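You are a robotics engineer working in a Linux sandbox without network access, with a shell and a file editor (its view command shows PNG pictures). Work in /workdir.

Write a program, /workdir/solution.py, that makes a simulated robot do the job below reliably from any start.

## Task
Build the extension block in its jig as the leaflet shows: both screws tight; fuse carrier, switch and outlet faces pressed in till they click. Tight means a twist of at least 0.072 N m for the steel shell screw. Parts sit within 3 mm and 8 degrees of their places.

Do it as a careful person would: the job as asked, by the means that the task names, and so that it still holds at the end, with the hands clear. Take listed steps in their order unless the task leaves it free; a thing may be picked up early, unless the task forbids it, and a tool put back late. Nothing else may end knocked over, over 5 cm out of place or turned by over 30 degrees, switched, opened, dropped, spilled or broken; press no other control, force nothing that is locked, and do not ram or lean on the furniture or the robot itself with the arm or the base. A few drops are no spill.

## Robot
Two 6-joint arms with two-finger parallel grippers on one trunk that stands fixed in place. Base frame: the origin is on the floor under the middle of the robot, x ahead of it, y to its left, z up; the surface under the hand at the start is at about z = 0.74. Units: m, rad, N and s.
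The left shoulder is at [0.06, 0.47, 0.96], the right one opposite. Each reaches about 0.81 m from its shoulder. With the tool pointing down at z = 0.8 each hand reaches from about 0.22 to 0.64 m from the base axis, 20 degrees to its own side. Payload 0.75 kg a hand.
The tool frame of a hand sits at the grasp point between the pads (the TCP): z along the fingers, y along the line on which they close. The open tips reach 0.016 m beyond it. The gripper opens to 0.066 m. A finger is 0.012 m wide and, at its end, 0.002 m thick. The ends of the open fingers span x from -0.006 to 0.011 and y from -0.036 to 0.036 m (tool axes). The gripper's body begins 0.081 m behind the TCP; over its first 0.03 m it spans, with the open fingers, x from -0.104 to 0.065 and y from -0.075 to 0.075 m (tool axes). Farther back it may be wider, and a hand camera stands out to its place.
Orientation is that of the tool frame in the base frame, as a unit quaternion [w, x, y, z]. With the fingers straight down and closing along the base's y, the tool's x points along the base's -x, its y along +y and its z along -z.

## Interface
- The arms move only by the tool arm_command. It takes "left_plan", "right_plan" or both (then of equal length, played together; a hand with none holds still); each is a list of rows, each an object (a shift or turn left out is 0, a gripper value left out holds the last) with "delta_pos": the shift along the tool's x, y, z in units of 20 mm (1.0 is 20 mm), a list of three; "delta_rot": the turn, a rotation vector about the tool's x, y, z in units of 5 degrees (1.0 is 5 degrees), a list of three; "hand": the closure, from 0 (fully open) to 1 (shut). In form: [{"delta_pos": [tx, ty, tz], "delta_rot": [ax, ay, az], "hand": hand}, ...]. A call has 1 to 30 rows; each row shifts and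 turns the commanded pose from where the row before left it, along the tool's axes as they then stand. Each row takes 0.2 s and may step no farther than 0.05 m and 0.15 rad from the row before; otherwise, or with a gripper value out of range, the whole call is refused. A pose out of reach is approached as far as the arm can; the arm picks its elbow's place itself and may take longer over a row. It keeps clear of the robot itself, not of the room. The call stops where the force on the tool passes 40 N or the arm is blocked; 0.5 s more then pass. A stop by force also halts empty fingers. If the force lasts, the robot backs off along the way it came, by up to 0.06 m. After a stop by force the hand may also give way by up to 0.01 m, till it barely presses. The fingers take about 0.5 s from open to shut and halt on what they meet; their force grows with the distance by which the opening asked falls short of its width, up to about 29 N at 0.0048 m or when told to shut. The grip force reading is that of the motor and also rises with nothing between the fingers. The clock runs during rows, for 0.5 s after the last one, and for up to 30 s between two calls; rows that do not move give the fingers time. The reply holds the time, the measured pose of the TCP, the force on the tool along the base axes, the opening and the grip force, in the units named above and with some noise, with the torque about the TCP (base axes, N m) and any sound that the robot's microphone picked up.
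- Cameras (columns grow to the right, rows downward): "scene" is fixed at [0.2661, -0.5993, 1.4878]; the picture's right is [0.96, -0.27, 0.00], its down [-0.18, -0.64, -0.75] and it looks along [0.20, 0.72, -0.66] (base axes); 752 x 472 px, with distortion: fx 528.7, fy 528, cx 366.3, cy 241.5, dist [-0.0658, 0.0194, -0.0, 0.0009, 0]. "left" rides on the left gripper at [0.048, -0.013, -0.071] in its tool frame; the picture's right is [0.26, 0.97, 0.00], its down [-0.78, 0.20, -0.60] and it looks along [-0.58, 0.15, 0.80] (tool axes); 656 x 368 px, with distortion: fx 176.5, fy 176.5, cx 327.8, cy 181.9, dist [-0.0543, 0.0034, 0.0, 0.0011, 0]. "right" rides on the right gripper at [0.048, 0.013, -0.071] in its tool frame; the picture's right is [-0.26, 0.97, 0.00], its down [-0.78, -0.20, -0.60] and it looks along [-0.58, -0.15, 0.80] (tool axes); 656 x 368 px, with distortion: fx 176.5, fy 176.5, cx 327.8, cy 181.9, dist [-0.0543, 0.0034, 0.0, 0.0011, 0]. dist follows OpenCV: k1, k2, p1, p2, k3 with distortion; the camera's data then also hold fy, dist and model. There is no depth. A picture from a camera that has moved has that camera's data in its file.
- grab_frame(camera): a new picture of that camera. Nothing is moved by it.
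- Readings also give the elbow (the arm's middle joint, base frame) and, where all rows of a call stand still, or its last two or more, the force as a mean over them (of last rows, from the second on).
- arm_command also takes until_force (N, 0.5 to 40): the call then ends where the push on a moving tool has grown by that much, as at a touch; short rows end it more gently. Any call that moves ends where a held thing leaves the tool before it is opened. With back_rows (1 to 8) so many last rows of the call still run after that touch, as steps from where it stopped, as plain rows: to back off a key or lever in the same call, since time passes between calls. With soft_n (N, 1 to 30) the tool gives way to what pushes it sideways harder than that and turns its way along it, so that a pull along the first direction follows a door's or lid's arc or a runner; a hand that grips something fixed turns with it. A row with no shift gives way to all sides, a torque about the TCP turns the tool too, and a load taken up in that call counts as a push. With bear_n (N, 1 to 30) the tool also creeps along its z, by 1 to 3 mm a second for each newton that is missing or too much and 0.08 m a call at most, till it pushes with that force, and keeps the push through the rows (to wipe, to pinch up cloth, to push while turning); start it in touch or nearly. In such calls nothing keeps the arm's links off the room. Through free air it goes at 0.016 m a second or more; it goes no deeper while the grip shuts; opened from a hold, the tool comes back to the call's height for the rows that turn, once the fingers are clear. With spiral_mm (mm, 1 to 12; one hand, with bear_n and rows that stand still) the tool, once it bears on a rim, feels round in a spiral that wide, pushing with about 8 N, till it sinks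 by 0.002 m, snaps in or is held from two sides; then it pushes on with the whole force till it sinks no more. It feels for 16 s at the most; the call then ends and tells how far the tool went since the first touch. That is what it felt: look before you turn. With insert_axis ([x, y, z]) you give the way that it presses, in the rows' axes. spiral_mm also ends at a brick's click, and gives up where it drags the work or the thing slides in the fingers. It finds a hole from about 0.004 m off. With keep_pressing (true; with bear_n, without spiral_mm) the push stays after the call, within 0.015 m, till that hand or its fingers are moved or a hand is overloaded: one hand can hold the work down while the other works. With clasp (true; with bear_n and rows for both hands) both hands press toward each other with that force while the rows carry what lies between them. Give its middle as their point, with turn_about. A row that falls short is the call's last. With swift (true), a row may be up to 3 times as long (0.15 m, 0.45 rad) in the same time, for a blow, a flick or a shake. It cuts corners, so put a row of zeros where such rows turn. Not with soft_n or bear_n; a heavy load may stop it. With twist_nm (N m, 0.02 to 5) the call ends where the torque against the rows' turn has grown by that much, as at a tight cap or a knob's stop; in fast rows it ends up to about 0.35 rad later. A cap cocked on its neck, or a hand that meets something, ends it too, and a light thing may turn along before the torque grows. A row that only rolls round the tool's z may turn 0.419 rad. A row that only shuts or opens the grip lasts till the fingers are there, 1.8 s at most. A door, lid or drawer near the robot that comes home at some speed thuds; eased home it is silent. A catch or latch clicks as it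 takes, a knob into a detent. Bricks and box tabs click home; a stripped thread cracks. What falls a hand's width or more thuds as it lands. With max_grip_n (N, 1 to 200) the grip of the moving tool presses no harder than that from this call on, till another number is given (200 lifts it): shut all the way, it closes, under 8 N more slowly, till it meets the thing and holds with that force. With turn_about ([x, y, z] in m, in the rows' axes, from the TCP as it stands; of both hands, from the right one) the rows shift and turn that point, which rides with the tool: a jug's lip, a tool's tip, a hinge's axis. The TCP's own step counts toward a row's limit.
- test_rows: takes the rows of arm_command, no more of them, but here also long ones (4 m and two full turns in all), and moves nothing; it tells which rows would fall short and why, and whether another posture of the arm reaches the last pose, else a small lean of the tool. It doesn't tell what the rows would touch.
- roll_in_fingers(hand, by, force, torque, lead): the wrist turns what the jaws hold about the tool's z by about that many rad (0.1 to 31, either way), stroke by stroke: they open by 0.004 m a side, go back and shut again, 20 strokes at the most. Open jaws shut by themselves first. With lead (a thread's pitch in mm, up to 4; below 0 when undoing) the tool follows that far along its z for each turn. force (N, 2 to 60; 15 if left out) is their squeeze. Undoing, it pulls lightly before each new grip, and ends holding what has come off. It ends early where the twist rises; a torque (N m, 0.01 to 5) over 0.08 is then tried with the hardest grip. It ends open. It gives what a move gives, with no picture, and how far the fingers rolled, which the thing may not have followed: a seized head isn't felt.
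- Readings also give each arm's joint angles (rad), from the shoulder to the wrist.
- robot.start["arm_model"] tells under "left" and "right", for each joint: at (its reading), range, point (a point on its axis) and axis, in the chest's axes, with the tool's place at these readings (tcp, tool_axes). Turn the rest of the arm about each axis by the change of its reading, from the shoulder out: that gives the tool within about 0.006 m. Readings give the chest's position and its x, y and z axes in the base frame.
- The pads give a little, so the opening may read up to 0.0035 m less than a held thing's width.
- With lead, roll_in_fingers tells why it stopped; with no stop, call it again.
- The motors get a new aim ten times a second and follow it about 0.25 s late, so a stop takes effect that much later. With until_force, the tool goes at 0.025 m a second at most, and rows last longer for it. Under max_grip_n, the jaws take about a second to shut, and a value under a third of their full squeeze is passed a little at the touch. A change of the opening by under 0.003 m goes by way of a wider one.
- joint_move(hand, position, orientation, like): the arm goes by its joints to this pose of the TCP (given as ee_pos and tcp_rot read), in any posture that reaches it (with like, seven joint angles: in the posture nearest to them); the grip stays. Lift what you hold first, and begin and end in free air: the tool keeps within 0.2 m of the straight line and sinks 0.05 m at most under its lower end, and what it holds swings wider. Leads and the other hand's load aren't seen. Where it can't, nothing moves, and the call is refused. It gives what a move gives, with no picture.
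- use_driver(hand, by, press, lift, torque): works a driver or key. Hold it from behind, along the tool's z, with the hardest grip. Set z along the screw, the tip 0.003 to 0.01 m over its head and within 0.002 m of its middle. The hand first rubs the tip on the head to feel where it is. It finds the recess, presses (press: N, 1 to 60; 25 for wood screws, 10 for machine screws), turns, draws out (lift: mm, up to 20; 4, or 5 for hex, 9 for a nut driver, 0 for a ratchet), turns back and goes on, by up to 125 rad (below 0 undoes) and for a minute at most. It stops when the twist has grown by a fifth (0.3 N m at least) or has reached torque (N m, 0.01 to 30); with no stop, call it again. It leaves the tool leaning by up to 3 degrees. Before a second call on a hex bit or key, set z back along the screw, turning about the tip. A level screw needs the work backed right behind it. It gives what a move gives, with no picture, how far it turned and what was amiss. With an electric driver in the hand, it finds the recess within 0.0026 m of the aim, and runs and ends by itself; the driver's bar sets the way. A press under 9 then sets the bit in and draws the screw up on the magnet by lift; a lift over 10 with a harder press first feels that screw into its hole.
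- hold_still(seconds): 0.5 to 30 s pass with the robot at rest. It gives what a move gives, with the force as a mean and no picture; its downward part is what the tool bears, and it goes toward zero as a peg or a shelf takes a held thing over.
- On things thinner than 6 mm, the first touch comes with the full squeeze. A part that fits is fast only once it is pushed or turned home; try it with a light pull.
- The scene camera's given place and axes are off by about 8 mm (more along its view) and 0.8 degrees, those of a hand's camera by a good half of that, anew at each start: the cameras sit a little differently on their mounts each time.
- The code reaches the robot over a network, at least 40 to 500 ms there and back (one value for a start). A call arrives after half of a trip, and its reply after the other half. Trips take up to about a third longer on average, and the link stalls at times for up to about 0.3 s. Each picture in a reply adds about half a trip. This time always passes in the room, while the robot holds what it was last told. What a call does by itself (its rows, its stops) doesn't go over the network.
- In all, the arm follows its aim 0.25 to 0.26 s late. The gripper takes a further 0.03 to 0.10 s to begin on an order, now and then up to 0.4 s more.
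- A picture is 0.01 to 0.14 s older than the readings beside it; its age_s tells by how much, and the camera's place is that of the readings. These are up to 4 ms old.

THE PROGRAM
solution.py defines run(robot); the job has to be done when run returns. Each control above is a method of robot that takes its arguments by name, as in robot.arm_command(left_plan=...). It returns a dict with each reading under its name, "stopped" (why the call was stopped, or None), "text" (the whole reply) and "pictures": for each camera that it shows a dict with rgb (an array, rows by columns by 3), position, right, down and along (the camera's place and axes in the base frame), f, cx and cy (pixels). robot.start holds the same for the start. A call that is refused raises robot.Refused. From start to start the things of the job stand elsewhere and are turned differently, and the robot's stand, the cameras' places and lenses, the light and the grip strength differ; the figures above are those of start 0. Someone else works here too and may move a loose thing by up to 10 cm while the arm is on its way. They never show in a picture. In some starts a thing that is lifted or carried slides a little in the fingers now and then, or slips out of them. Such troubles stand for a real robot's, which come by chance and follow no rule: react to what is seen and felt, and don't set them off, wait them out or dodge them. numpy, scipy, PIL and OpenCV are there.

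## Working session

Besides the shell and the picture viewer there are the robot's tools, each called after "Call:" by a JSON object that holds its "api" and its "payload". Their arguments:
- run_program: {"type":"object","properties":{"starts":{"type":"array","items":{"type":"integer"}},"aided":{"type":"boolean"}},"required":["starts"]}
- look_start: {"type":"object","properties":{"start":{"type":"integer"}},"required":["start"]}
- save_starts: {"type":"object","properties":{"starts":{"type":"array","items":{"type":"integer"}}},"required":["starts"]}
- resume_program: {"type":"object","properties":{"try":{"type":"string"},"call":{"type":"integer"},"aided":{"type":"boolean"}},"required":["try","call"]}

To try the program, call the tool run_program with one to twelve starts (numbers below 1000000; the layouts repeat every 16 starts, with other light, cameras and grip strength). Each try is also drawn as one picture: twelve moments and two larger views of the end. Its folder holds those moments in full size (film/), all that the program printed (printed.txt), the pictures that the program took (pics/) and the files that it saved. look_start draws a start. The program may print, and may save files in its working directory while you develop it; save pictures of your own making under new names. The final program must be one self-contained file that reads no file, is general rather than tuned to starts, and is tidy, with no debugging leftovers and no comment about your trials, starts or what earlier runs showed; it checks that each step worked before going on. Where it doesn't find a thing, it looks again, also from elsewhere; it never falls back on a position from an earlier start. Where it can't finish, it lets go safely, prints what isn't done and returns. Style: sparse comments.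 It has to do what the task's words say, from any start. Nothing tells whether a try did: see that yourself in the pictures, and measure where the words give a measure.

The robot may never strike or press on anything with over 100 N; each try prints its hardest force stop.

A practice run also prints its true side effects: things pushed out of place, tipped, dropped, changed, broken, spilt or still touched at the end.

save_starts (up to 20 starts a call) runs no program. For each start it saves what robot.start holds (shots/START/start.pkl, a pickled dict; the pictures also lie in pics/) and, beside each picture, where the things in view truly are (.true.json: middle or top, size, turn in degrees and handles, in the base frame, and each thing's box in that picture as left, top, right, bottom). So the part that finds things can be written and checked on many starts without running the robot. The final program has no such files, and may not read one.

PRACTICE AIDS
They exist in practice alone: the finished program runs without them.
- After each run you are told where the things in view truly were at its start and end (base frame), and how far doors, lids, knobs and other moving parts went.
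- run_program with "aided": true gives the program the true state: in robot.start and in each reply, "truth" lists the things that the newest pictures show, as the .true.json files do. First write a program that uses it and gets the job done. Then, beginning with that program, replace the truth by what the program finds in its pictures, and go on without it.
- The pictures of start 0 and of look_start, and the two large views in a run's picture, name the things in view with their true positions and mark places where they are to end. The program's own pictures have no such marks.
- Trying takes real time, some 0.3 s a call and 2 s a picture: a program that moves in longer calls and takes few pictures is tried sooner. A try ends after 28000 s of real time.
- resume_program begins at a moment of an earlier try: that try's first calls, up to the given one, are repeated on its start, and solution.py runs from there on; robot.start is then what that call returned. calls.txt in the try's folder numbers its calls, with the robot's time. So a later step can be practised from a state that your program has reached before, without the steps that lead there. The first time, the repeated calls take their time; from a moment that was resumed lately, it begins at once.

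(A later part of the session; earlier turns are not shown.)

```bash
cd /workdir; cat src/60_handling.py src/70_board.py
```

```text
# ---------------------------------------------------------------- picking up and setting down

SHELL_BLOCKS = (walls(0, 214, 50, 3, 0, RIM) + [box(0, 0, 214, 50, 0, 7)] + [box(x, 0, 10, 10, 0, 27) for x in SCREW_X]
                + [box(a * 94, b * 23.3, 8, 2.4, 0, 20) for a in (-1, 1) for b in (-1, 1)])
WORKING_X = .415
TRAIL = .07  # the share of the board's way by which loose parts slip back on it
HANDLES = {'right': [((187, -33), 28), ((152, -100), 22)], 'left': [((-245, 0), 16), ((-245, 40), 16), ((-165, 0), 16)]}
HANDLE_ZONES = {'right': box(172, -65, 52, 128, 0, 30), 'left': box(-245, 0, 20, 52, 0, 30)}


class Handling(Finder):
    def obstacles(self, without=None, sunk=0):
        if not self.parts:
            return super().obstacles()
        return Obstacles(self.furniture(sunk) + [around(self.jig, solid, 'shell') for solid in SHELL_BLOCKS]
                         + [part.block() for part in self.parts if part is not without and part.grip is None])

    def working_pose(self):
        return self.home @ at(y=min(WORKING_X - self.home[0, 3], 0) / MM)

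    def handle_zone(self, side):
        return around(self.jig, HANDLE_ZONES[side])

    def lid_zone(self):
        return around(self.jig, box(*FREE_MIDDLE, 232, 64, 0, 30))

    def rides(self, part):
        local = inv(self.jig) @ part.T
        return (apply(local, part.kind.shape.corners)[:, 2].min() > -.003
                and inside_board(apply(local, part.kind.middle)) > (.025 if part.kind is UPPER else 0))

    def crowding(self, arm, T, width, obstacles, gaps=(.012, .007)):
        """The cost of having the fingers around a thing at this tool pose, and the opening for it."""
        near, best = obstacles.near(T[:3, 3], .17), (np.inf, OPEN)
        shut = near.arm_clearance(arm.side, inverse(arm.side, T), hand_points(width))
        for k, opening in enumerate(np.minimum(width + np.array(gaps), OPEN)):
            if shut > .001 and best[0] > .4 * k:
                clearances = near.distances(apply(T, hand_points(opening))).min(1)
                above = near.distances(apply(shifted(T, .015 * Z), hand_points(opening))).min()
                room, body = min(shut, clearances.min(), above), clearances[-len(HAND_POINTS):].min()
                cost = .4 * k + (max(.005 - room, 0) / .0025) ** 2 + (max(.015 - body, 0) / .008) ** 2
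                best = min(best, (cost if room > .001 else np.inf, opening))
        return best

    def askew_grips(self, part):
        """Grips that are turned about the vertical from the part's sides; span is the part's width as they meet it."""
        grips, up = [], part.T[2, :3]
        for grip, skew in itertools.product(part.kind.grips, np.array([-36, -24, -12, 12, 24, 36]) * DEG):
            if abs(up @ grip.T[:3, 1]) < .15 and up @ grip.T[:3, 2] < -.5:
                T = nudged(grip.T, np.r_[0, 0, 0, up * skew], part.kind.middle)
                span = max(np.ptp(part.kind.shape.corners @ T[:3, 1]).round(3), grip.width)
                grips += [Record(T=T, width=grip.width, span=span, cost=grip.cost + 2 * abs(skew))] * int(span < OPEN - .008)
        return grips

    def plan(self, part, goals, grips, seating=False):
        """The best arm and grip to take the part to one of the goals, each a cost and a pose in the jig's frame."""
        kind, best = part.kind, Record(cost=np.inf, part=part)
        if not (goals and grips):
            return best
        here, there = self.obstacles(part, 3), self.obstacles(part, 0 if seating else 3)
        extra, places = np.array([cost for cost, _ in goals]), self.jig @ np.array([T for _, T in goals])
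        places[:, 2, 3] += (kind.catch + .003) * (seating and kind in (SCREW, FACE))
        if part.grip is None:
            tools = part.T @ np.array([grip.T for grip in grips])
            options = [(cost + grip.cost, arm, grip) for arm in self.arms.values()
                       for cost, grip in zip(awkwardness(arm.side, tools), grips) if cost < np.inf]
        else:
            options = [(0, arm, Record(T=part.grip, width=arm.widths[0], span=arm.opening))
                       for arm in self.arms.values() if arm.part is part]
        checks = 0
        for cost, arm, grip in sorted(options, key=lambda option: option[0]):
            if cost + extra.min() > best.cost - .05 or checks > 2500:
                break
            puts = extra + awkwardness(arm.side, places @ grip.T) * (1 + seating)
            puts += .7 * sway(arm.side, places @ grip.T) * (seating and kind is SCREW)
            if cost + puts.min() >= best.cost - .05:
                continue
            crowded, opening = self.crowding(arm, part.T @ grip.T, grip.span, here) if part.grip is None else (0, OPEN)
            for k in np.argsort(puts)[:12]:
                checks += 1
                total = cost + crowded + puts[k]
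                if total >= best.cost - .05:
                    break
                total += self.crowding(arm, places[k] @ grip.T, grip.span, there, (.007,))[0] * (1 + seating)
                if total < best.cost:
                    best = Record(cost=total, part=part, arm=arm, G=grip.T, width=grip.width, span=grip.span,
                                  opening=opening, pick_cost=cost + crowded, goal=goals[k][1])
        return best

    def plan_seating(self, part, seat):
        """A screw's foot is only in view with the camera's side level or a little lowered."""
        grips = [copy.copy(grip) for grip in part.kind.grips if grip.seating]
        for grip in grips:
            grip.cost += 2.5 * max(grip.T[2, 0], 0) * (part.kind is SCREW)
        return self.plan(part, [(0, seat @ twin) for twin in part.kind.twins], grips, True)

    def plan_rest(self, part, seats):
        """To a free place that is handy for one of the seats, upright or a quarter turn nearer to it.

        Failing that, the part makes a detour: it is only moved, as it lies and however it can be gripped.
        """
        kind = part.kind
        tips = [np.eye(3)] if part.T[2, 2] > -.5 else [R for R in flat_poses(kind) if abs(R[2, 2]) < .5]
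        plan = self.plan(part, self.rest_goals(part, seats, tips), kind.grips)
        plan.detour, extra = False, 5 + 2 * part.detours
        if plan.cost > extra + 2 and part.grip is None:
            obstacles = self.obstacles(part, 3)
            goals = [(cost + extra + self.uprighting_cost(kind, self.jig @ T, obstacles), T)
                     for cost, T in self.rest_goals(part, seats, [part.T[:3, :3]])]
            other = self.plan(part, goals, kind.grips + self.askew_grips(part))
            other.detour = True
            return min(plan, other, key=lambda plan: plan.cost)
        return plan

    def uprighting_cost(self, kind, T, obstacles):
        """How much worse than at best a part in this pose could be gripped to stand it up."""
        grips = [grip for grip in kind.grips if grip.T[2, 2] < -.68 and (T @ grip.T)[2, 2] < -.62]
        options = [(cost + grip.cost, arm, grip) for arm in self.arms.values() if grips
                   for cost, grip in zip(awkwardness(arm.side, T @ np.array([grip.T for grip in grips])), grips)]
        return min([4] + [cost + self.crowding(arm, T @ grip.T, grip.width, obstacles)[0] - 1.2 * (T[2, 2] < .5)
                          for cost, arm, grip in sorted(options, key=lambda option: option[0])[:2] if cost < 4])

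    def rest_goals(self, part, seats, tips):
        kind, cell, low = part.kind, .005, np.array([-.48, -.3, 0])
        grid = low + cell * np.moveaxis(np.indices((192, 80, 1)), 0, -1)[:, :, 0]
        inside = inside_board(grid)
        grid[..., 2] = -BOARD_THICKNESS * MM * (inside < 0)
        things = Obstacles([b for b in self.obstacles(part).blocks if b.name not in ('bench', 'board')]
                           + [self.handle_zone(side) for side in HANDLES]
                           + [self.lid_zone() for other in self.others(part) if other.kind is UPPER and not self.rides(other)])
        room = np.array([things.distances(apply(self.jig, row + .005 * Z)).min(1) for row in grid])
        bench = np.minimum(np.abs(grid[..., 0]) - BOARD[2] / 2 * MM - .008,
                           apply(inv(self.home) @ self.jig, grid)[..., 1] - BENCH_FRONT * MM)
        bench = np.minimum(bench, .3 - np.abs(grid[..., 0]))
        room = np.minimum(room, np.where(inside > 0, inside + .012 * (kind is UPPER), bench))
        spots, work = grid[::3, ::3].reshape(-1, 3), self.working_pose()
        room = np.minimum(room, np.roll(room, -round(TRAIL * norm(gap(self.jig, work)[:3]) / cell), 1))
        later = np.where(spots[:, 2:] < 0, apply(self.jig, spots), apply(work, spots))
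        handy = [norm((later - shoulder)[:, :2]) for shoulder in SHOULDER.values()
                 if min(norm(((work @ seat)[:3, 3] - shoulder)[:2]) for seat in seats) < .61]
        fixed = 25 * np.clip(np.min(handy, 0) - .55, 0, .2) + 1. * (spots[:, 2] < 0) + 1.5 * norm(spots - [0, -.11, 0])
        goals, wanted = [], .03 if kind is SCREW else .022
        for tip, yaw in itertools.product(tips, np.arange(0, 360, 30) * DEG):
            R = rot(Z * yaw) @ tip
            skin = (kind.skin - kind.middle) @ R.T
            index = np.clip((spots[:, None, :2] + skin[:, :2] - low[:2]) / cell + .5, 0, np.array(room.shape) - 1).astype(int)
            free = room[index[..., 0], index[..., 1]].min(1)
            costs = fixed + (np.maximum(wanted - free, 0) / .012) ** 2 + .2 * abs(np.sin(yaw)) + 99 * (free < .008)
            foot = -(kind.shape.corners - kind.middle) @ R[2]
            goals += [(costs[k], pose(R, spots[k] + Z * foot.max() - R @ kind.middle)) for k in np.argsort(costs)[:120:2]
                      if costs[k] < 99]
        return goals

    def take_bearings(self, arm, exact=False):
        arm.reset()
        arm.stay(1)
        return self.look(arm, exact)

    def lower(self, arm, T, **options):
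        """Comes down on a tool pose from above, correcting on the way."""
        arm.move(shifted(T, .019 * Z), step=.009, **options)
        for height in .013, .006, 0:
            arm.trim()
            arm.move(shifted(T, height * Z), step=.0024, fine=True)
            note('   lower', (gap(shifted(T, height * Z), arm.T)[:3] * 1e3).round(1))  #D

    def rise(self, arm, height):
        arm.settle()
        T = arm.T
        path = arm.line(shifted(T, .012 * Z), step=.004, fine=True)
        return arm.play(path + list(arm.sweep(path[-1], arm.raised(path[-1], T[2, 3] + height))))

    def refit(self, part, view):
        kind, T = part.kind, part.T
        views = self.screened(kind, [view], self.others(part), part.centre)
        flat, shifts = np.abs(T[2, :3]).max() > .995, lattice((11, 11, 0), 1)
        fits = []
        for turn in (0, -10, 10)[:1 if kind is UPPER or kind is SCREW and flat else 3]:
            start = nudged(T, np.r_[0, 0, 0, 0, 0, turn * DEG], part.centre)
            match = edge_match(kind.shape, start, views, shifts, 1.2) - (norm(shifts) / .04) ** 2
            for shift in [shifts[match.argmax()]] + [0 * Z] * (turn == 0):
                fits.append(self.weigh(kind, shifted(start, shift), flat, views, (2, 2, .4, .3, .3, 5) if flat else (2, 2, 1, 3, 3, 4)))
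        found = best_of(fits)
        note('  refit', kind.name, found.worth, found.score, found.colour, (gap(T, found.T) * 1e3).round(1), DEV.robot.err(kind, found.T))  #D
        picture(view, [(kind.shape, found.T)], 'refit')  #D
        if found.worth < kind.sure - .3:
            raise Lost(f'the {kind.name} is not where it was')
        part.place(found.T)

    def see_held(self, arm, view, floor=None):
        """Fits the held part, which can slide and swing between the pads; floor is its height, if known.

        A long part that stands on something is level, and a picture cannot tell a strip's height.
        """
        part, axes, fits = arm.part, view.tool[:3, :3], []
        kind, T = part.kind, view.tool @ inv(part.grip)
        shape, pad = Hidden(kind.shape, [(self.shell(), self.jig)]), apply(view.tool, np.array([PAD_X, 0, 11]) * MM)
        tall = not floor and kind is not STRIP
        steps = lattice((4, 0, 4), 1) - [0, 0, .002] if tall else lattice((5, 0, 0), .5)
        shifts = steps[:, :1] * unit(np.cross(axes[:, 1], Z)) + steps * Z
        swings = np.arange(-6, 7) * min(3 * DEG, .004 / kind.size)
        for swing in [np.cross(T[:3, 2], Z) @ axes[:, 1]] if floor and kind.long else swings:
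            U = nudged(T, np.r_[0, 0, 0, axes[:, 1] * swing], pad)
            U = shifted(U, Z * (floor - apply(U, kind.shape.corners)[:, 2].min())) if floor else U
            costs = (norm(steps) / .02) ** 2 + (swing / .27) ** 2
            k = np.argmax(edge_match(shape, U, [view], shifts, .8) - costs)
            found = fit([shape], shifted(U, shifts[k]), [view], (.6, .3, .6 if tall else .15, .3, .8, .4), (2, 1.5), axes,
                        kind.middle)
            found.worth = found.score + agreement(kind, found.T, [view])[0] - costs[k]
            fits.append(found)
        found = best_of(fits)  #D
        note('  held', kind.name, found.worth, (gap(inv(view.tool) @ T, inv(view.tool) @ found.T) * [1e3, 1e3, 1e3, 57, 57, 57]).round(1), DEV.robot.err(kind, found.T))  #D
        picture(view, [(kind.shape, found.T)], 'held')  #D
        return best_of(fits)

    def check_hold(self, arm):
        if not arm.holds():
            raise Lost(f'the {arm.part.kind.name} is not held as it should be')

    def pick(self, plan):
        part = plan.part
        if plan.cost == np.inf:
            part.misses.append(part.centre)
            raise Lost(f'no way to grip the {part.kind.name}')
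        arm = plan.arm
        note('pick', part.kind.name, arm.side, 'cost', plan.cost, plan.pick_cost, 'tilt', np.arccos(-(part.T @ plan.G)[2, 2]) / DEG, 'q', inverse(arm.side, part.T @ plan.G))  #D
        for _ in range(3):
            T, planned = part.T @ plan.G, part.centre
            self.go(arm, arm.raised(inverse(arm.side, T @ at(z=-28)), T[2, 3] + .035), max(plan.opening, .04), .015)
            self.refit(part, self.take_bearings(arm))
            if norm(part.centre - planned) < .005:
                break
        T = part.T @ plan.G
        cost, opening = self.crowding(arm, T, plan.span, self.obstacles(part, 3))
        if cost + awkwardness(arm.side, T) > plan.pick_cost + 1 + .7 * part.replans:
            part.replans += 1
            raise Trouble(f'the planned grip does not suit the {part.kind.name}')
        self.lower(arm, T, opening=opening)
        if norm(gap(T, arm.T)[:3]) > .0012:
            arm.trim()
            arm.move(T, step=.001, fine=True)
        note('  at', (gap(T, arm.T) * 1e3).round(1))  #D
        if norm(gap(T, arm.T)[:3]) > .005:
            raise Lost(f'the fingers did not get around the {part.kind.name}')
        arm.settle()
        arm.shut(plan.width, plan.span)
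        slip = gap(np.eye(4), inv(T) @ arm.T) * [1, 0, 1, 0, 1, 0]
        part.grip, arm.part = plan.G @ nudged(np.eye(4), slip), part
        note('  width', arm.width * 1e3, (gap(T, arm.T) * 1e3).round(1))  #D
        if not arm.holds():
            part.misses.append(part.centre)
        self.check_hold(arm)
        self.rise(arm, .03)
        self.check_hold(arm)

    def let_go(self, arm, by=.009, push=0):
        part, arm.part = arm.part, None
        part.T, part.grip = arm.T @ inv(part.grip), None
        arm.relax()
        if not push:
            arm.stay(1)
        arm.stay(4, opening=min(max(arm.widths[0], arm.width) + by, OPEN), force=-push * Z)

    def carry(self, arm, goal, height):
        """Takes the held part to a height over a pose in the jig's frame."""
        part = arm.part
        T = shifted(self.jig @ goal @ part.grip, Z * height)
        self.go(arm, arm.raised(inverse(arm.side, T), T[2, 3] + .018), margin=.012)
        arm.reset()
        arm.move(T, step=.005)
        self.check_hold(arm)
        view = self.look(arm, True)
        if part.kind.long:
            arm.holds_at(self.see_held(arm, view).T)

    def set_down(self, plan):
        part, arm = plan.part, plan.arm
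        self.carry(arm, plan.goal, .026)
        T = self.jig @ plan.goal
        self.lower(arm, shifted(T @ part.grip, .003 * Z))
        arm.feel_down(.008)
        note('set down', part.kind.name, plan.goal[:3, 3] * 1e3, (gap(T @ part.grip, arm.T) * 1e3).round(1), DEV.robot.true(part.kind, T)['tilt'])  #D
        self.let_go(arm, .012)
        part.place(shifted(T, gap(T, part.T)[:3] * [1, 1, 0]))
        self.rise(arm, .04)
        note('  ', DEV.robot.err(part.kind, part.T))  #D

    def free_hands(self):
        """Sets down what a hand holds and takes the hands up; tells whether a part's place is unknown after that."""
        unknown = False
        for arm in self.arms.values():
            if arm.part and arm.holds():
                self.rise(arm, .03)
                plan = self.plan_rest(arm.part, arm.part.kind.seats)
                if plan.cost < np.inf:
                    with contextlib.suppress(Trouble):
                        self.set_down(plan)
            if arm.part:
                unknown = True
                if arm.width > .002:
                    arm.feel_down(arm.T[2, 3] - self.jig[2, 3] + .01)
                self.let_go(arm, .012)
            if arm.T[2, 3] < self.jig[2, 3] + .06:
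                self.rise(arm, .04)
        return unknown

    def recover(self, part, trouble):
        note('TROUBLE', trouble)  #D
        if (self.free_hands() or isinstance(trouble, Lost)) and part:
            with contextlib.suppress(Trouble):
                self.find(part)

    def shift(self, plan):
        self.pick(plan)
        self.set_down(plan)
        plan.part.detours += plan.detour
        if plan.span > plan.width:
            self.find(plan.part)
# ---------------------------------------------------------------- sliding the board

class Board(Handling):
    def in_the_way(self, points, goal):
        return any(inside_board(apply(inv(T), points)).max() > -.008 for T in [self.jig] + between(self.jig, goal, .02))

    def plan_handle(self, arm, goal):
        obstacles = Obstacles([b for b in self.obstacles(sunk=3).blocks if b.name != 'fixture'])
        drivers, options = Obstacles(driver(self.home, 334, 24) + driver(goal, 237, -107)), [Record(cost=np.inf)]
        pitches = np.arange(-40, 41, 5) * DEG
        for (rank, (point, width)), yaw, pitch in itertools.product(enumerate(HANDLES[arm.side]), (0, np.pi), pitches):
            R = downward(yaw, pitch)
            G = pose(R, (np.r_[point, 1 + 4.6 * abs(np.sin(pitch))] - R @ [PAD_X, 0, 16]) * MM)
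            cost = awkwardness(arm.side, np.array([self.jig, goal]) @ G).sum() + .3 * rank
            if cost < np.inf:
                crowded, opening = self.crowding(arm, self.jig @ G, width * MM, obstacles)
                cost += crowded + self.crowding(arm, goal @ G, width * MM, drivers)[0]
                options.append(Record(cost=cost, opening=opening, width=width * MM, G=G))
        return min(options, key=lambda option: option.cost)

    def take_handle(self, arm, goal):
        plan = self.plan_handle(arm, goal)
        for _ in range(3 * (plan.cost < np.inf)):
            T = self.jig @ plan.G
            self.travel(arm, arm.raised(inverse(arm.side, T), T[2, 3] + .04), plan.opening, .015)
            self.take_bearings(arm)
            self.lower(arm, T)
            arm.shut(plan.width)
            note('handle', arm.side, plan.cost, plan.G[:3, 3] * 1e3, arm.width * 1e3, (gap(T, arm.T) * 1e3).round(1))  #D
            if arm.holds(.005):
                return
            self.release_handle(arm)
        raise Trouble('the board could not be taken hold of')

    def release_handle(self, arm):
        arm.stay(3, opening=arm.opening + .01)
        self.rise(arm, .04)

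    def slide(self, goal):
        """Both hands take the board by its fixtures and slide it."""
        arms, start = list(self.arms.values()), self.jig
        riders = [part for part in self.parts if self.rides(part)]
        self.park()
        self.take_handle(arms[0], goal)
        try:
            self.take_handle(arms[1], goal)
        except Trouble:
            self.release_handle(arms[0])
            raise
        holds = [inv(start) @ arm.T for arm in arms]
        forces = np.tile(unit(gap(start, goal)[:3]) * 5 - 2.5 * Z, (2, 1))
        for k, jig in enumerate(between(start, goal, .008) + [goal] * 6):
            misses = [gap(arm.T, jig @ hold)[:3] * [1, 1, 0] for arm, hold in zip(arms, holds)]
            if jig is goal and norm(misses).max() < .002 or not all(arm.holds(.005) for arm in arms):
                break
            for arm, hold, force in zip(arms, holds, forces):
                arm.move(jig @ hold, step=.003, force=force)
            for arm, hold, force in zip(arms, holds, forces):
                force += gap(arm.T, jig @ hold)[:3] * [150, 150, 900] + .4 * Z
                force[:] = np.clip(force, [-14, -14, -9], [14, 14, -2.5])
            note(' slide', *[(gap(arm.T, jig @ hold)[:3] * 1e3).round(1) for arm, hold in zip(arms, holds)], forces.round(1).tolist(), [a.reply[a.side + '_ft_force'] for a in arms], [a.reply['stopped'] for a in arms])  #D
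        ends = [arm.T for arm in arms]
        for arm in arms:
            arm.goal = arm.q
            arm.stay(2)
        for arm in arms:
            self.release_handle(arm)
        self.jig = shifted(goal, np.mean([gap(goal @ hold, end)[:3] for hold, end in zip(holds, ends)], 0) * [1, 1, 0])
        for part in riders:
            trail = TRAIL * (part.seat is None and part.kind not in (STRIP, SCREW))
            part.T = shifted(self.jig @ inv(start) @ part.T, trail * gap(self.jig, start)[:3])
        start = self.jig
        self.find_jig()
        for part in riders:
            part.T = self.jig @ inv(start) @ part.T

    def find_jig(self):
        views = []
        for arm in self.arms.values():
            sign = np.sign(SHOULDER[arm.side][1])
            T = self.jig @ pose(downward(np.pi / 2), np.array([-sign * 100, -70, 150]) * MM)
            self.go(arm, arm.raised(inverse(arm.side, T), 0), OPEN)
            views.append(arm.look())
        T = fit([MAT_SHAPE], self.jig, views, (10, 10, .3, .1, .1, 3), (16, 10, 6, 3)).T
        starts = [T] + [nudged(self.jig, gap(self.jig, find_mat(view).T) * [1, 1, 0, 0, 0, 1]) for view in views]
        found = max((fit([MAT_SHAPE, self.shell()], T, views, (2, 2, .3, .05, .05, 1), (4, 3, 2, 1.5)) for T in starts),
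                    key=lambda found: found.score)
        note('jig', found.score, (gap(self.jig, found.T) * 1e3).round(1))  #D
        self.jig = nudged(self.jig, gap(self.jig, found.T) * [1, 1, 0, 0, 0, 1])

    def within(self, zone):
        return [part for part in self.parts if part.kind not in (STRIP, UPPER) and part.seat is None
                and Obstacles([zone]).distances(apply(part.T, part.kind.skin)).min() < .012]

    def touched(self, goal):
        return [part for part in self.parts if not self.rides(part) and self.in_the_way(apply(part.T, part.kind.skin), goal)]

    def hindrances(self, goal):
        """The parts to be moved first: those ahead of the board, on the upper shell's resting place or at the handles.

        A part that the board would only brush is moved where that is easy.
        """
        way = np.sign((inv(self.jig) @ goal)[1, 3])
        parts = [part for part in self.touched(goal)
                 if (apply(inv(self.jig), part.centre)[1] / MM - BOARD[1]) * way > BOARD[3] / 2 - 26
                 or self.plan_rest(part, part.kind.seats).cost < 4]
        for part in parts:
            if part.kind is UPPER and self.plan_rest(part, UPPER.seats).cost > 5:
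                return self.within(self.lid_zone()) or parts
        for arm in self.arms.values():
            if not parts and self.plan_handle(arm, goal).cost > 6:
                parts = self.within(self.handle_zone(arm.side))
        return parts

    def move_board(self, goal):
        failed, reviewed = [], False
        while norm(gap(self.jig, goal)[:3]) > .015:
            part = max(self.hindrances(goal), key=lambda part: part.kind.size - failed.count(part), default=None)
            if failed.count(part) > 5:
                raise Trouble(f'the {part.kind.name} could not be cleared away' if part else 'the board does not slide')
            failed.append(part)
            try:
                if part:
                    self.shift(self.plan_rest(part, part.kind.seats))
                elif reviewed:
                    brushed = self.touched(goal)
                    self.slide(goal)
                    self.review(brushed)
                else:
                    reviewed = True
                    self.review(self.parts)
            except Trouble as trouble:
                self.recover(part, trouble)
```

```bash
cd /workdir; grep -B4 -A1 "stopped on its way" runs/030_start38/log.txt runs/030_start45/log.txt runs/030_start33/log.txt -h | cut -c1-330; cat src/40_arm.py
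```

```text
[135 301s c36] set down outlet face [-210.  -90.    0.] [ 0.4  0.7  2.  -2.7  2.4 -7.8] 1
[138 306s c36]    err [ 1. -0. -0.] tilt 0/0 yaw 90/-91.0
[138 306s c37] pick switch right cost 6.72 4.02 tilt 37.39 q [ 0.924  0.448  2.401 -2.205  0.438 -0.388]
[141 317s c37]    >> arm_command  right hand out of reach, approached as far as the arm can: row 2 (row 2: the arm would meet the robot's body; short by 0.006 m and
[141 317s c37] TROUBLE the arm was stopped on its way
[141 317s c37] pick cord sleeve right cost 2.3 0.89 tilt 7.59 q [ 0.492  1.008  0.937 -0.094  1.294 -0.704]
--
[195 412s c38] set down screw [-150.  -45.    0.] [ 0.9  0.4 -0.1  0.  -6.9  0.3] 2
[198 416s c38]    err [ 1. -1. -0.] tilt 0/0 yaw -90/-110.0
[198 416s c38] pick switch right cost 6.74 4.02 tilt 37.39 q [ 0.924  0.448  2.401 -2.205  0.438 -0.388]
[200 426s c38]    >> arm_command  right hand out of reach, approached as far as the arm can: row 30 (row 30: the arm would meet the robot's body; short by 0.007 m a
[200 426s c38] TROUBLE the arm was stopped on its way
[201 428s c38] pick switch right cost 6.74 4.02 tilt 37.39 q [ 0.924  0.448  2.401 -2.205  0.438 -0.388]
[202 430s c38]    >> arm_command  right hand out of reach, approached as far as the arm can: row 4 (row 4: the arm would meet the robot's body; short by 0.01 m and 
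[202 430s c38] TROUBLE the arm was stopped on its way
[202 430s c39] pick switch right cost 6.74 4.02 tilt 37.39 q [ 0.924  0.448  2.401 -2.205  0.438 -0.388]
[203 431s c39]    >> arm_command  right hand out of reach, approached as far as the arm can: row 1 (row 1: the arm would meet the robot's body; short by 0.011 m and
[203 431s c39] TROUBLE the arm was stopped on its way
[203 431s c39] pick switch right cost 6.74 4.02 tilt 37.39 q [ 0.924  0.448  2.401 -2.205  0.438 -0.388]
[204 432s c39]    >> arm_command  right hand out of reach, approached as far as the arm can: row 1 (row 1: the arm would meet the robot's body; short by 0.01 m and 
[204 432s c39] TROUBLE the arm was stopped on its way
[204 432s c39] pick switch right cost 6.74 4.02 tilt 37.39 q [ 0.924  0.448  2.401 -2.205  0.438 -0.388]
[205 433s c39]    >> arm_command  right hand out of reach, approached as far as the arm can: row 1 (row 1: the arm would meet the robot's body; short by 0.01 m and 
[205 433s c39] TROUBLE the arm was stopped on its way
[205 433s c39] Traceback (most recent call last):
--
[109 233s c36] set down outlet face [-210. -105.    0.] [ 1.8 -1.   1.6 -8.1 -0.2  0.8] 2
[112 237s c36]    err [ 1. -0. -0.] tilt 0/0 yaw 90/90.0
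[112 237s c37] pick fuse carrier right cost 4.95 2.86 tilt 37.57 q [ 1.029  0.537  2.19  -1.562  0.527 -0.727]
[115 249s c37]    >> arm_command  right hand out of reach, approached as far as the arm can: row 6 (row 6: the arm would meet the robot's body; short by 0.007 m and
[115 249s c37] TROUBLE the arm was stopped on its way
[116 251s c37] pick screw left cost 0.54 0.14 tilt 15.05 q [-1.05   1.021  0.898 -0.148  0.995  0.565]
--
[138 287s c37] set down screw [-150.  -45.    0.] [ 0.6  0.1  0.5 -7.6  0.3 -1.4] 3
[141 292s c37]    err [-1.  1. -0.] tilt 0/0 yaw 90/175.0
[141 292s c37] pick fuse carrier right cost 4.96 2.86 tilt 37.57 q [ 1.029  0.537  2.19  -1.562  0.527 -0.727]
[144 304s c37]    >> arm_command  right hand out of reach, approached as far as the arm can: row 2 (row 2: the arm would meet the robot's body; short by 0.003 m and
[144 304s c37] TROUBLE the arm was stopped on its way
[145 306s c38] pick fuse carrier right cost 4.96 2.86 tilt 37.57 q [ 1.029  0.537  2.19  -1.562  0.527 -0.727]
[146 307s c38]    >> arm_command  right hand out of reach, approached as far as the arm can: row 3 (row 3: the arm would meet the robot's body; short by 0.012 m and
[146 307s c38] TROUBLE the arm was stopped on its way
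[146 307s c38] pick fuse carrier right cost 4.96 2.86 tilt 37.57 q [ 1.029  0.537  2.19  -1.562  0.527 -0.727]
[147 308s c38]    >> arm_command  right hand out of reach, approached as far as the arm can: row 1 (row 1: the arm would meet the robot's body; short by 0.009 m and
[147 308s c38] TROUBLE the arm was stopped on its way
[147 308s c38] pick fuse carrier right cost 4.96 2.86 tilt 37.57 q [ 1.029  0.537  2.19  -1.562  0.527 -0.727]
[148 309s c38]    >> arm_command  right hand out of reach, approached as far as the arm can: row 1 (row 1: the arm would meet the robot's body; short by 0.009 m and
[148 309s c38] TROUBLE the arm was stopped on its way
[148 309s c38] pick fuse carrier right cost 4.96 2.86 tilt 37.57 q [ 1.029  0.537  2.19  -1.562  0.527 -0.727]
[149 310s c38]    >> arm_command  right hand out of reach, approached as far as the arm can: row 1 (row 1: the arm would meet the robot's body; short by 0.009 m and
[149 310s c38] TROUBLE the arm was stopped on its way
[149 310s c38] Traceback (most recent call last):
--
[435 833s c35]    lower [-0.   0.3 -0.6]
[435 833s c35]   at [-0.   0.3 -0.6 -0.6  3.9 -1.3]
[436 835s c35]   width 54.9 [ 0.4  0.1 -1.4 -2.   2.3 -6.8]
[438 839s c35]    >> arm_command stopped in row 7 (left hand): the held thing left the tool; the commanded pose is now the measured one stopped in row 7 (left hand): the held thing left the tool; the commanded pose is now the measured one
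[438 839s c35] TROUBLE the arm was stopped on its way
[442 846s c35]    look 0.79 278 [-0.1  1.1  0.7 -8.2  1.7 -0.5]
# ---------------------------------------------------------------- one arm

class Trouble(Exception):
    """A step did not work out; the caller retries."""


class Lost(Trouble):
    """The part is not where it was thought to be."""


OPEN, PAD_GIVE = .066, .0012
STIFFNESS = np.array([65, 200, 200, 40, 200, 13])
PARKED = {side: pose(downward(np.pi), [.27, sign * .47, 1.09]) for side, sign in (('left', 1), ('right', -1))}


def quaternion_pose(position, q):
    w, v = q[0], np.array(q[1:], float)
    return pose(rot(unit(v) * 2 * np.arctan2(norm(v), w)), position)


def camera_pose(picture):
    u, _, vt = np.linalg.svd(np.array([picture['right'], picture['down'], picture['along']]).T)
    return pose(u @ vt, picture['position'])


def between(A, B, step, turn=.08):
    """Poses on the straight way from A to B, without A."""
    way = gap(A, B)
    n = int(max(1, np.ceil(norm(way[:3]) / step), np.ceil(norm(way[3:]) / turn)))
    return [nudged(A, way * k / n) for k in range(1, n + 1)]


class Arm:
    """Poses are true ones: the readings plus the joint offsets that the calibration finds."""

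    def __init__(self, robot, side):
        self.robot, self.side, self.clicked, self.clicks = robot, side, False, 0
        self.offset = self.usual_offset = np.zeros(6)
        self.read(robot.start)
        self.aim, self.goal = self.read_pose, self.q
        self.heading = self.slack = self.lag = np.zeros(6)
        self.opening, self.part, self.widths = OPEN, None, (0, 0)
        self.picture = robot.start['pictures'][side]
        self.given_mount = inv(self.read_pose) @ camera_pose(self.picture)
        self.mount = self.seen_mount = self.given_mount
        self.masks, self.mat_colour = {}, None

    def read(self, reply):
        self.reply = reply
        self.read_pose = quaternion_pose(reply[self.side + '_ee_pos'], reply[self.side + '_tcp_rot'])
        self.width = reply[self.side + '_gripper_width']
        self.listen(reply)

    def listen(self, reply):
        for sound in re.findall(r'snap|pop', ' '.join(re.findall(r'heard: .*', reply.get('text', '')))):
            self.clicked = sound == 'snap'
            self.clicks += 1 if self.clicked else -1

    @property
    def q(self):
        return inverse(self.side, self.read_pose) + self.offset

    @property
    def T(self):
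        return forward(self.side, self.q)

    def correct(self, offset):
        self.goal, self.offset = self.goal - self.offset + offset, offset

    def has(self, kind):
        return self.part is not None and self.part.kind is kind

    def holds(self, tolerance=.0025):
        return self.widths[0] - tolerance < self.width + PAD_GIVE < self.widths[1] + tolerance

    def shut(self, least, most=0, rows=5):
        """Shuts the fingers on something that should be of this width, or of a width in this range."""
        self.stay(rows, opening=0)
        self.widths = least, max(least, most)
        self.opening = self.widths[1]

    def holds_at(self, T):
        """Takes note of where the newest picture shows the held part."""
        self.part.T, self.part.grip = T, inv(T) @ self.view().tool

    def points(self):
        load = [apply(inv(self.part.grip), self.part.kind.skin)] if self.part else []
        return np.vstack([hand_points(self.opening), *load])

    def friction(self, q):
        """How far each joint's command has to lead it."""
        reach = np.hypot(*(chain(self.side, q)[2] - SHOULDER[self.side])[:2])
        band = .003 + .02 * reach
        return np.array([0, .005 - band, -.0065, 0, 0, 0]) + self.heading * [.0046, band, .0065, .0035, .003, .006]

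    def send(self, aims, hand=None, **options):
        """Plays commanded poses; returns why the arm stopped early, if it did."""
        steps = []
        for T in aims:
            steps += between(steps[-1] if steps else self.aim, T, .047, .43 if options.get('swift') else .145)
        for first in range(0, len(steps), 30):
            rows = []
            for T in steps[first:first + 30]:
                move, self.aim = inv(self.aim) @ T, T
                rows.append({'delta_pos': (move[:3, 3] / .02).tolist(), 'delta_rot': (rotvec(move) / (5 * DEG)).tolist()})
                if hand is not None:
                    rows[-1]['hand'] = float(hand)
            self.read(self.robot.arm_command(**{self.side + '_plan': rows}, **options))
            if self.reply['stopped']:
                self.aim, self.goal = self.read_pose, self.q
                return self.reply['stopped']
            if 'out of reach' in self.reply['text']:
                self.aim, self.goal = self.command(self.q), self.q
                return 'out of reach'

    def command(self, q, push=(0, 0, 0)):
        """The pose to ask for: each joint is led by its friction and by the force to be exerted."""
        lead = jacobian(self.side, q, forward(self.side, q)[:3, 3])[:3].T @ push / STIFFNESS
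        return forward(self.side, q - self.offset + self.friction(q) + self.lag + lead)

    def play(self, path, opening=None, force=(0, 0, 0), **options):
        aims = []
        for q in path:
            self.slack = np.clip(self.slack + (q - self.goal) / 5e-4, -1, 1)
            self.heading, self.goal = np.where(np.abs(self.slack) == 1, self.slack, self.heading), q
            aims.append(self.command(q, force))
        if opening is not None:
            self.opening = opening
        return self.send(aims, None if opening is None else 1 - opening / OPEN, **options)

    def move(self, *poses, step=.012, fine=False, **options):
        return self.play(self.line(*poses, step=step, fine=fine), **options)

    def stay(self, rows, **options):
        return self.play([self.goal] * rows, **options)

    def settle(self):
        """Goes on from where the arm is; the waist rests in the middle of its friction."""
        self.goal = self.q
        self.heading, self.slack = self.heading * [0, 1, 1, 1, 1, 1], self.slack * [0, 1, 1, 1, 1, 1]

    def relax(self):
        """Goes on from where the arm is, with all joints in the middle of their friction, where none creeps."""
        self.goal = self.q
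        self.heading = self.slack = np.zeros(6)

    def reset(self):
        """The commanded pose drifts and cannot be read; after a move by the joints it is the measured one."""
        self.relax()
        self.lag = np.zeros(6)
        T = self.read_pose
        with contextlib.suppress(self.robot.Refused):
            self.read(self.robot.joint_move(hand=self.side, position=T[:3, 3].tolist(),
                                            orientation=np.roll(Rotation.from_matrix(T[:3, :3]).as_quat(), 1).tolist(),
                                            like=list(self.reply[self.side + '_joint angles'])))
            self.aim, self.goal = self.read_pose, self.q

    def trim(self):
        """Learns from how far the free arm has missed its goal."""
        self.lag = np.clip(self.lag + (self.goal - self.q) * [0, .8, .6, .6, .6, .6], -.02, .02)
        self.settle()

    def feel_down(self, most):
        """Sinks in small steps until the hand no longer follows; tells whether it met something."""
        heights = [self.T[2, 3]]
        for _ in range(round(most / .002) + 3):
            self.move(shifted(forward(self.side, self.goal), -.002 * Z), fine=True)
            heights.append(self.T[2, 3])
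            if len(heights) > 3 and heights[-3] - heights[-1] < .0011:
                note('   felt', (np.diff(heights) * 1e3).round(1))  #D
                return True

    def without_waist(self, T):
        """T swung about the fingertips into the arm's present plane, since the waist only moves in jerks."""
        pivot = apply(T, inv(self.part.grip)[:3, 3] if self.has(DRIVER) else .022 * Z)
        axis, across = Z if T[2, 2] > -.3 else level(self.goal[0]), level(self.goal[0] + np.pi / 2)
        for _ in range(2):
            wrist = apply(T, -HAND * Z)
            swing = across @ (SHOULDER[self.side] - wrist) / (across @ np.cross(axis, wrist - pivot))
            T = nudged(T, np.r_[0, 0, 0, axis * swing], pivot)
        return T

    def line(self, *poses, step=.012, fine=False, start=None):
        ends = [forward(self.side, self.goal) if start is None else start]
        ends += [self.without_waist(T) if fine else T for T in poses]
        return [inverse(self.side, T) for a, b in zip(ends, ends[1:]) for T in between(a, b, step)]

    def sweep(self, q0, q1, step=.012):
        """The straight way in joint space, without its start."""
        probes = [forward(self.side, q) for q in np.linspace(q0, q1, 5)]
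        steps = np.array([gap(a, b) for a, b in zip(probes, probes[1:])])
        n = int(np.ceil(4 * max(norm(steps[:, :3]).max(), norm(steps[:, 3:]).max() * .15, 1e-6) / step))
        return np.linspace(q0, q1, n + 1)[1:]

    def raised(self, q, height):
        T = forward(self.side, q)
        T[2, 3] = max(T[2, 3], height)
        inward = unit((SHOULDER[self.side] - T[:3, 3]) * [1, 1, 0])
        for pull in np.arange(0, .2, .01):
            if inverse(self.side, shifted(T, inward * pull))[2] > .6:
                break
        return np.clip(inverse(self.side, shifted(T, inward * pull)), LOWEST, HIGHEST)

    def route(self, goal, obstacles, margin):
        """Joint positions between which the straight ways to the goal are free, or None."""
        points, start = self.points(), self.goal
        ends = [(obstacles.arm_clearance(self.side, q, points), forward(self.side, q)[:3, 3]) for q in (start, goal)]

        def free(q):
            tip = forward(self.side, q)[:3, 3]
            need = min(margin, *(clearance - .002 + .1 * norm(tip - end) for clearance, end in ends))
            return obstacles.arm_clearance(self.side, q, points) > need

        def clear(*way):
            return all(free(q) for a, b in zip(way, way[1:]) for path in [self.sweep(a, b)]
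                       for k in (2, 0, 1, 3) for q in path[k::4])

        low = max(end[2] for _, end in ends)
        for via in [[]] + [[self.raised(start, z), self.raised(goal, z)] for z in (low + .025, .88, .94, 1.02) if z > low]:
            if clear(start, *via, goal):
                return [start, *via, goal]
        trees = [[start]], [[goal]]
        for k in range(500):
            own, other = trees[k % 2], trees[1 - k % 2]
            way = own[RANDOM.integers(len(own))]
            step = (RANDOM.normal(size=6) + [0, 0, 1, 0, 0, 0]) * [.04, .04, .04, .2, .2, .4] * RANDOM.uniform(.2, 1.3)
            q = inverse(self.side, nudged(forward(self.side, way[-1]), step))
            if allowed(q) and norm(q - way[-1]) < 1.5 and clear(way[-1], q):
                own.append(way + [q])
                rest = min(other, key=lambda end: norm(end[-1] - q) - 5 * forward(self.side, end[-1])[2, 3])
                if clear(q, rest[-1]):
                    way = (own[-1] + rest[::-1])[::1 - 2 * (k % 2)]
                    for i in range(len(way) - 2, 0, -1):
                        if clear(way[i - 1], way[i + 1]):
                            del way[i]
                    return way

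    def paced(self, way, obstacles):
        """One joint position for each row; slow where there is little room."""
        points, rows = self.points(), []
        for a, b in zip(way, way[1:]):
            path = np.vstack([a, self.sweep(a, b)])
            poses = [forward(self.side, q) for q in path]
            steps = np.array([gap(P, Q) for P, Q in zip(poses, poses[1:])])
            speed = np.clip([.7 * obstacles.arm_clearance(self.side, q, points) for q in path[1:]], .012, .036)
            time = np.r_[0, np.cumsum(np.maximum(norm(steps[:, :3]), norm(steps[:, 3:]) * .27) / speed + 1e-6)]
            ticks = np.linspace(0, time[-1], int(time[-1]) + 2)[1:]
            rows += [a + (b - a) * share for share in np.interp(ticks, time, np.linspace(0, 1, len(time)))] + [b]
        return rows

    def look(self):
        reply = self.robot.grab_frame(camera=self.side)
        self.picture = reply['pictures'][self.side]
        self.listen(reply)
        return self.view()

    def view(self):
        view = View(self.picture, np.eye(4))
        view.arm, view.width = self, self.width
        view.read_q = inverse(self.side, camera_pose(self.picture) @ inv(self.given_mount))
        self.locate(view)
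        key = round(self.width / MM)
        if key not in self.masks:
            self.masks[key] = hand_mask(view, self.seen_mount, key * MM)
        view.range = self.masks[key]
        return view

    def locate(self, view):
        view.tool = forward(self.side, view.read_q + self.offset)
        view.T = view.tool @ self.mount

    def find_camera(self, pictures):
        self.seen_mount, score = find_mount([View(p, self.given_mount) for p in pictures], self.width)
        self.mount, self.masks = self.seen_mount, {}
        return score
```

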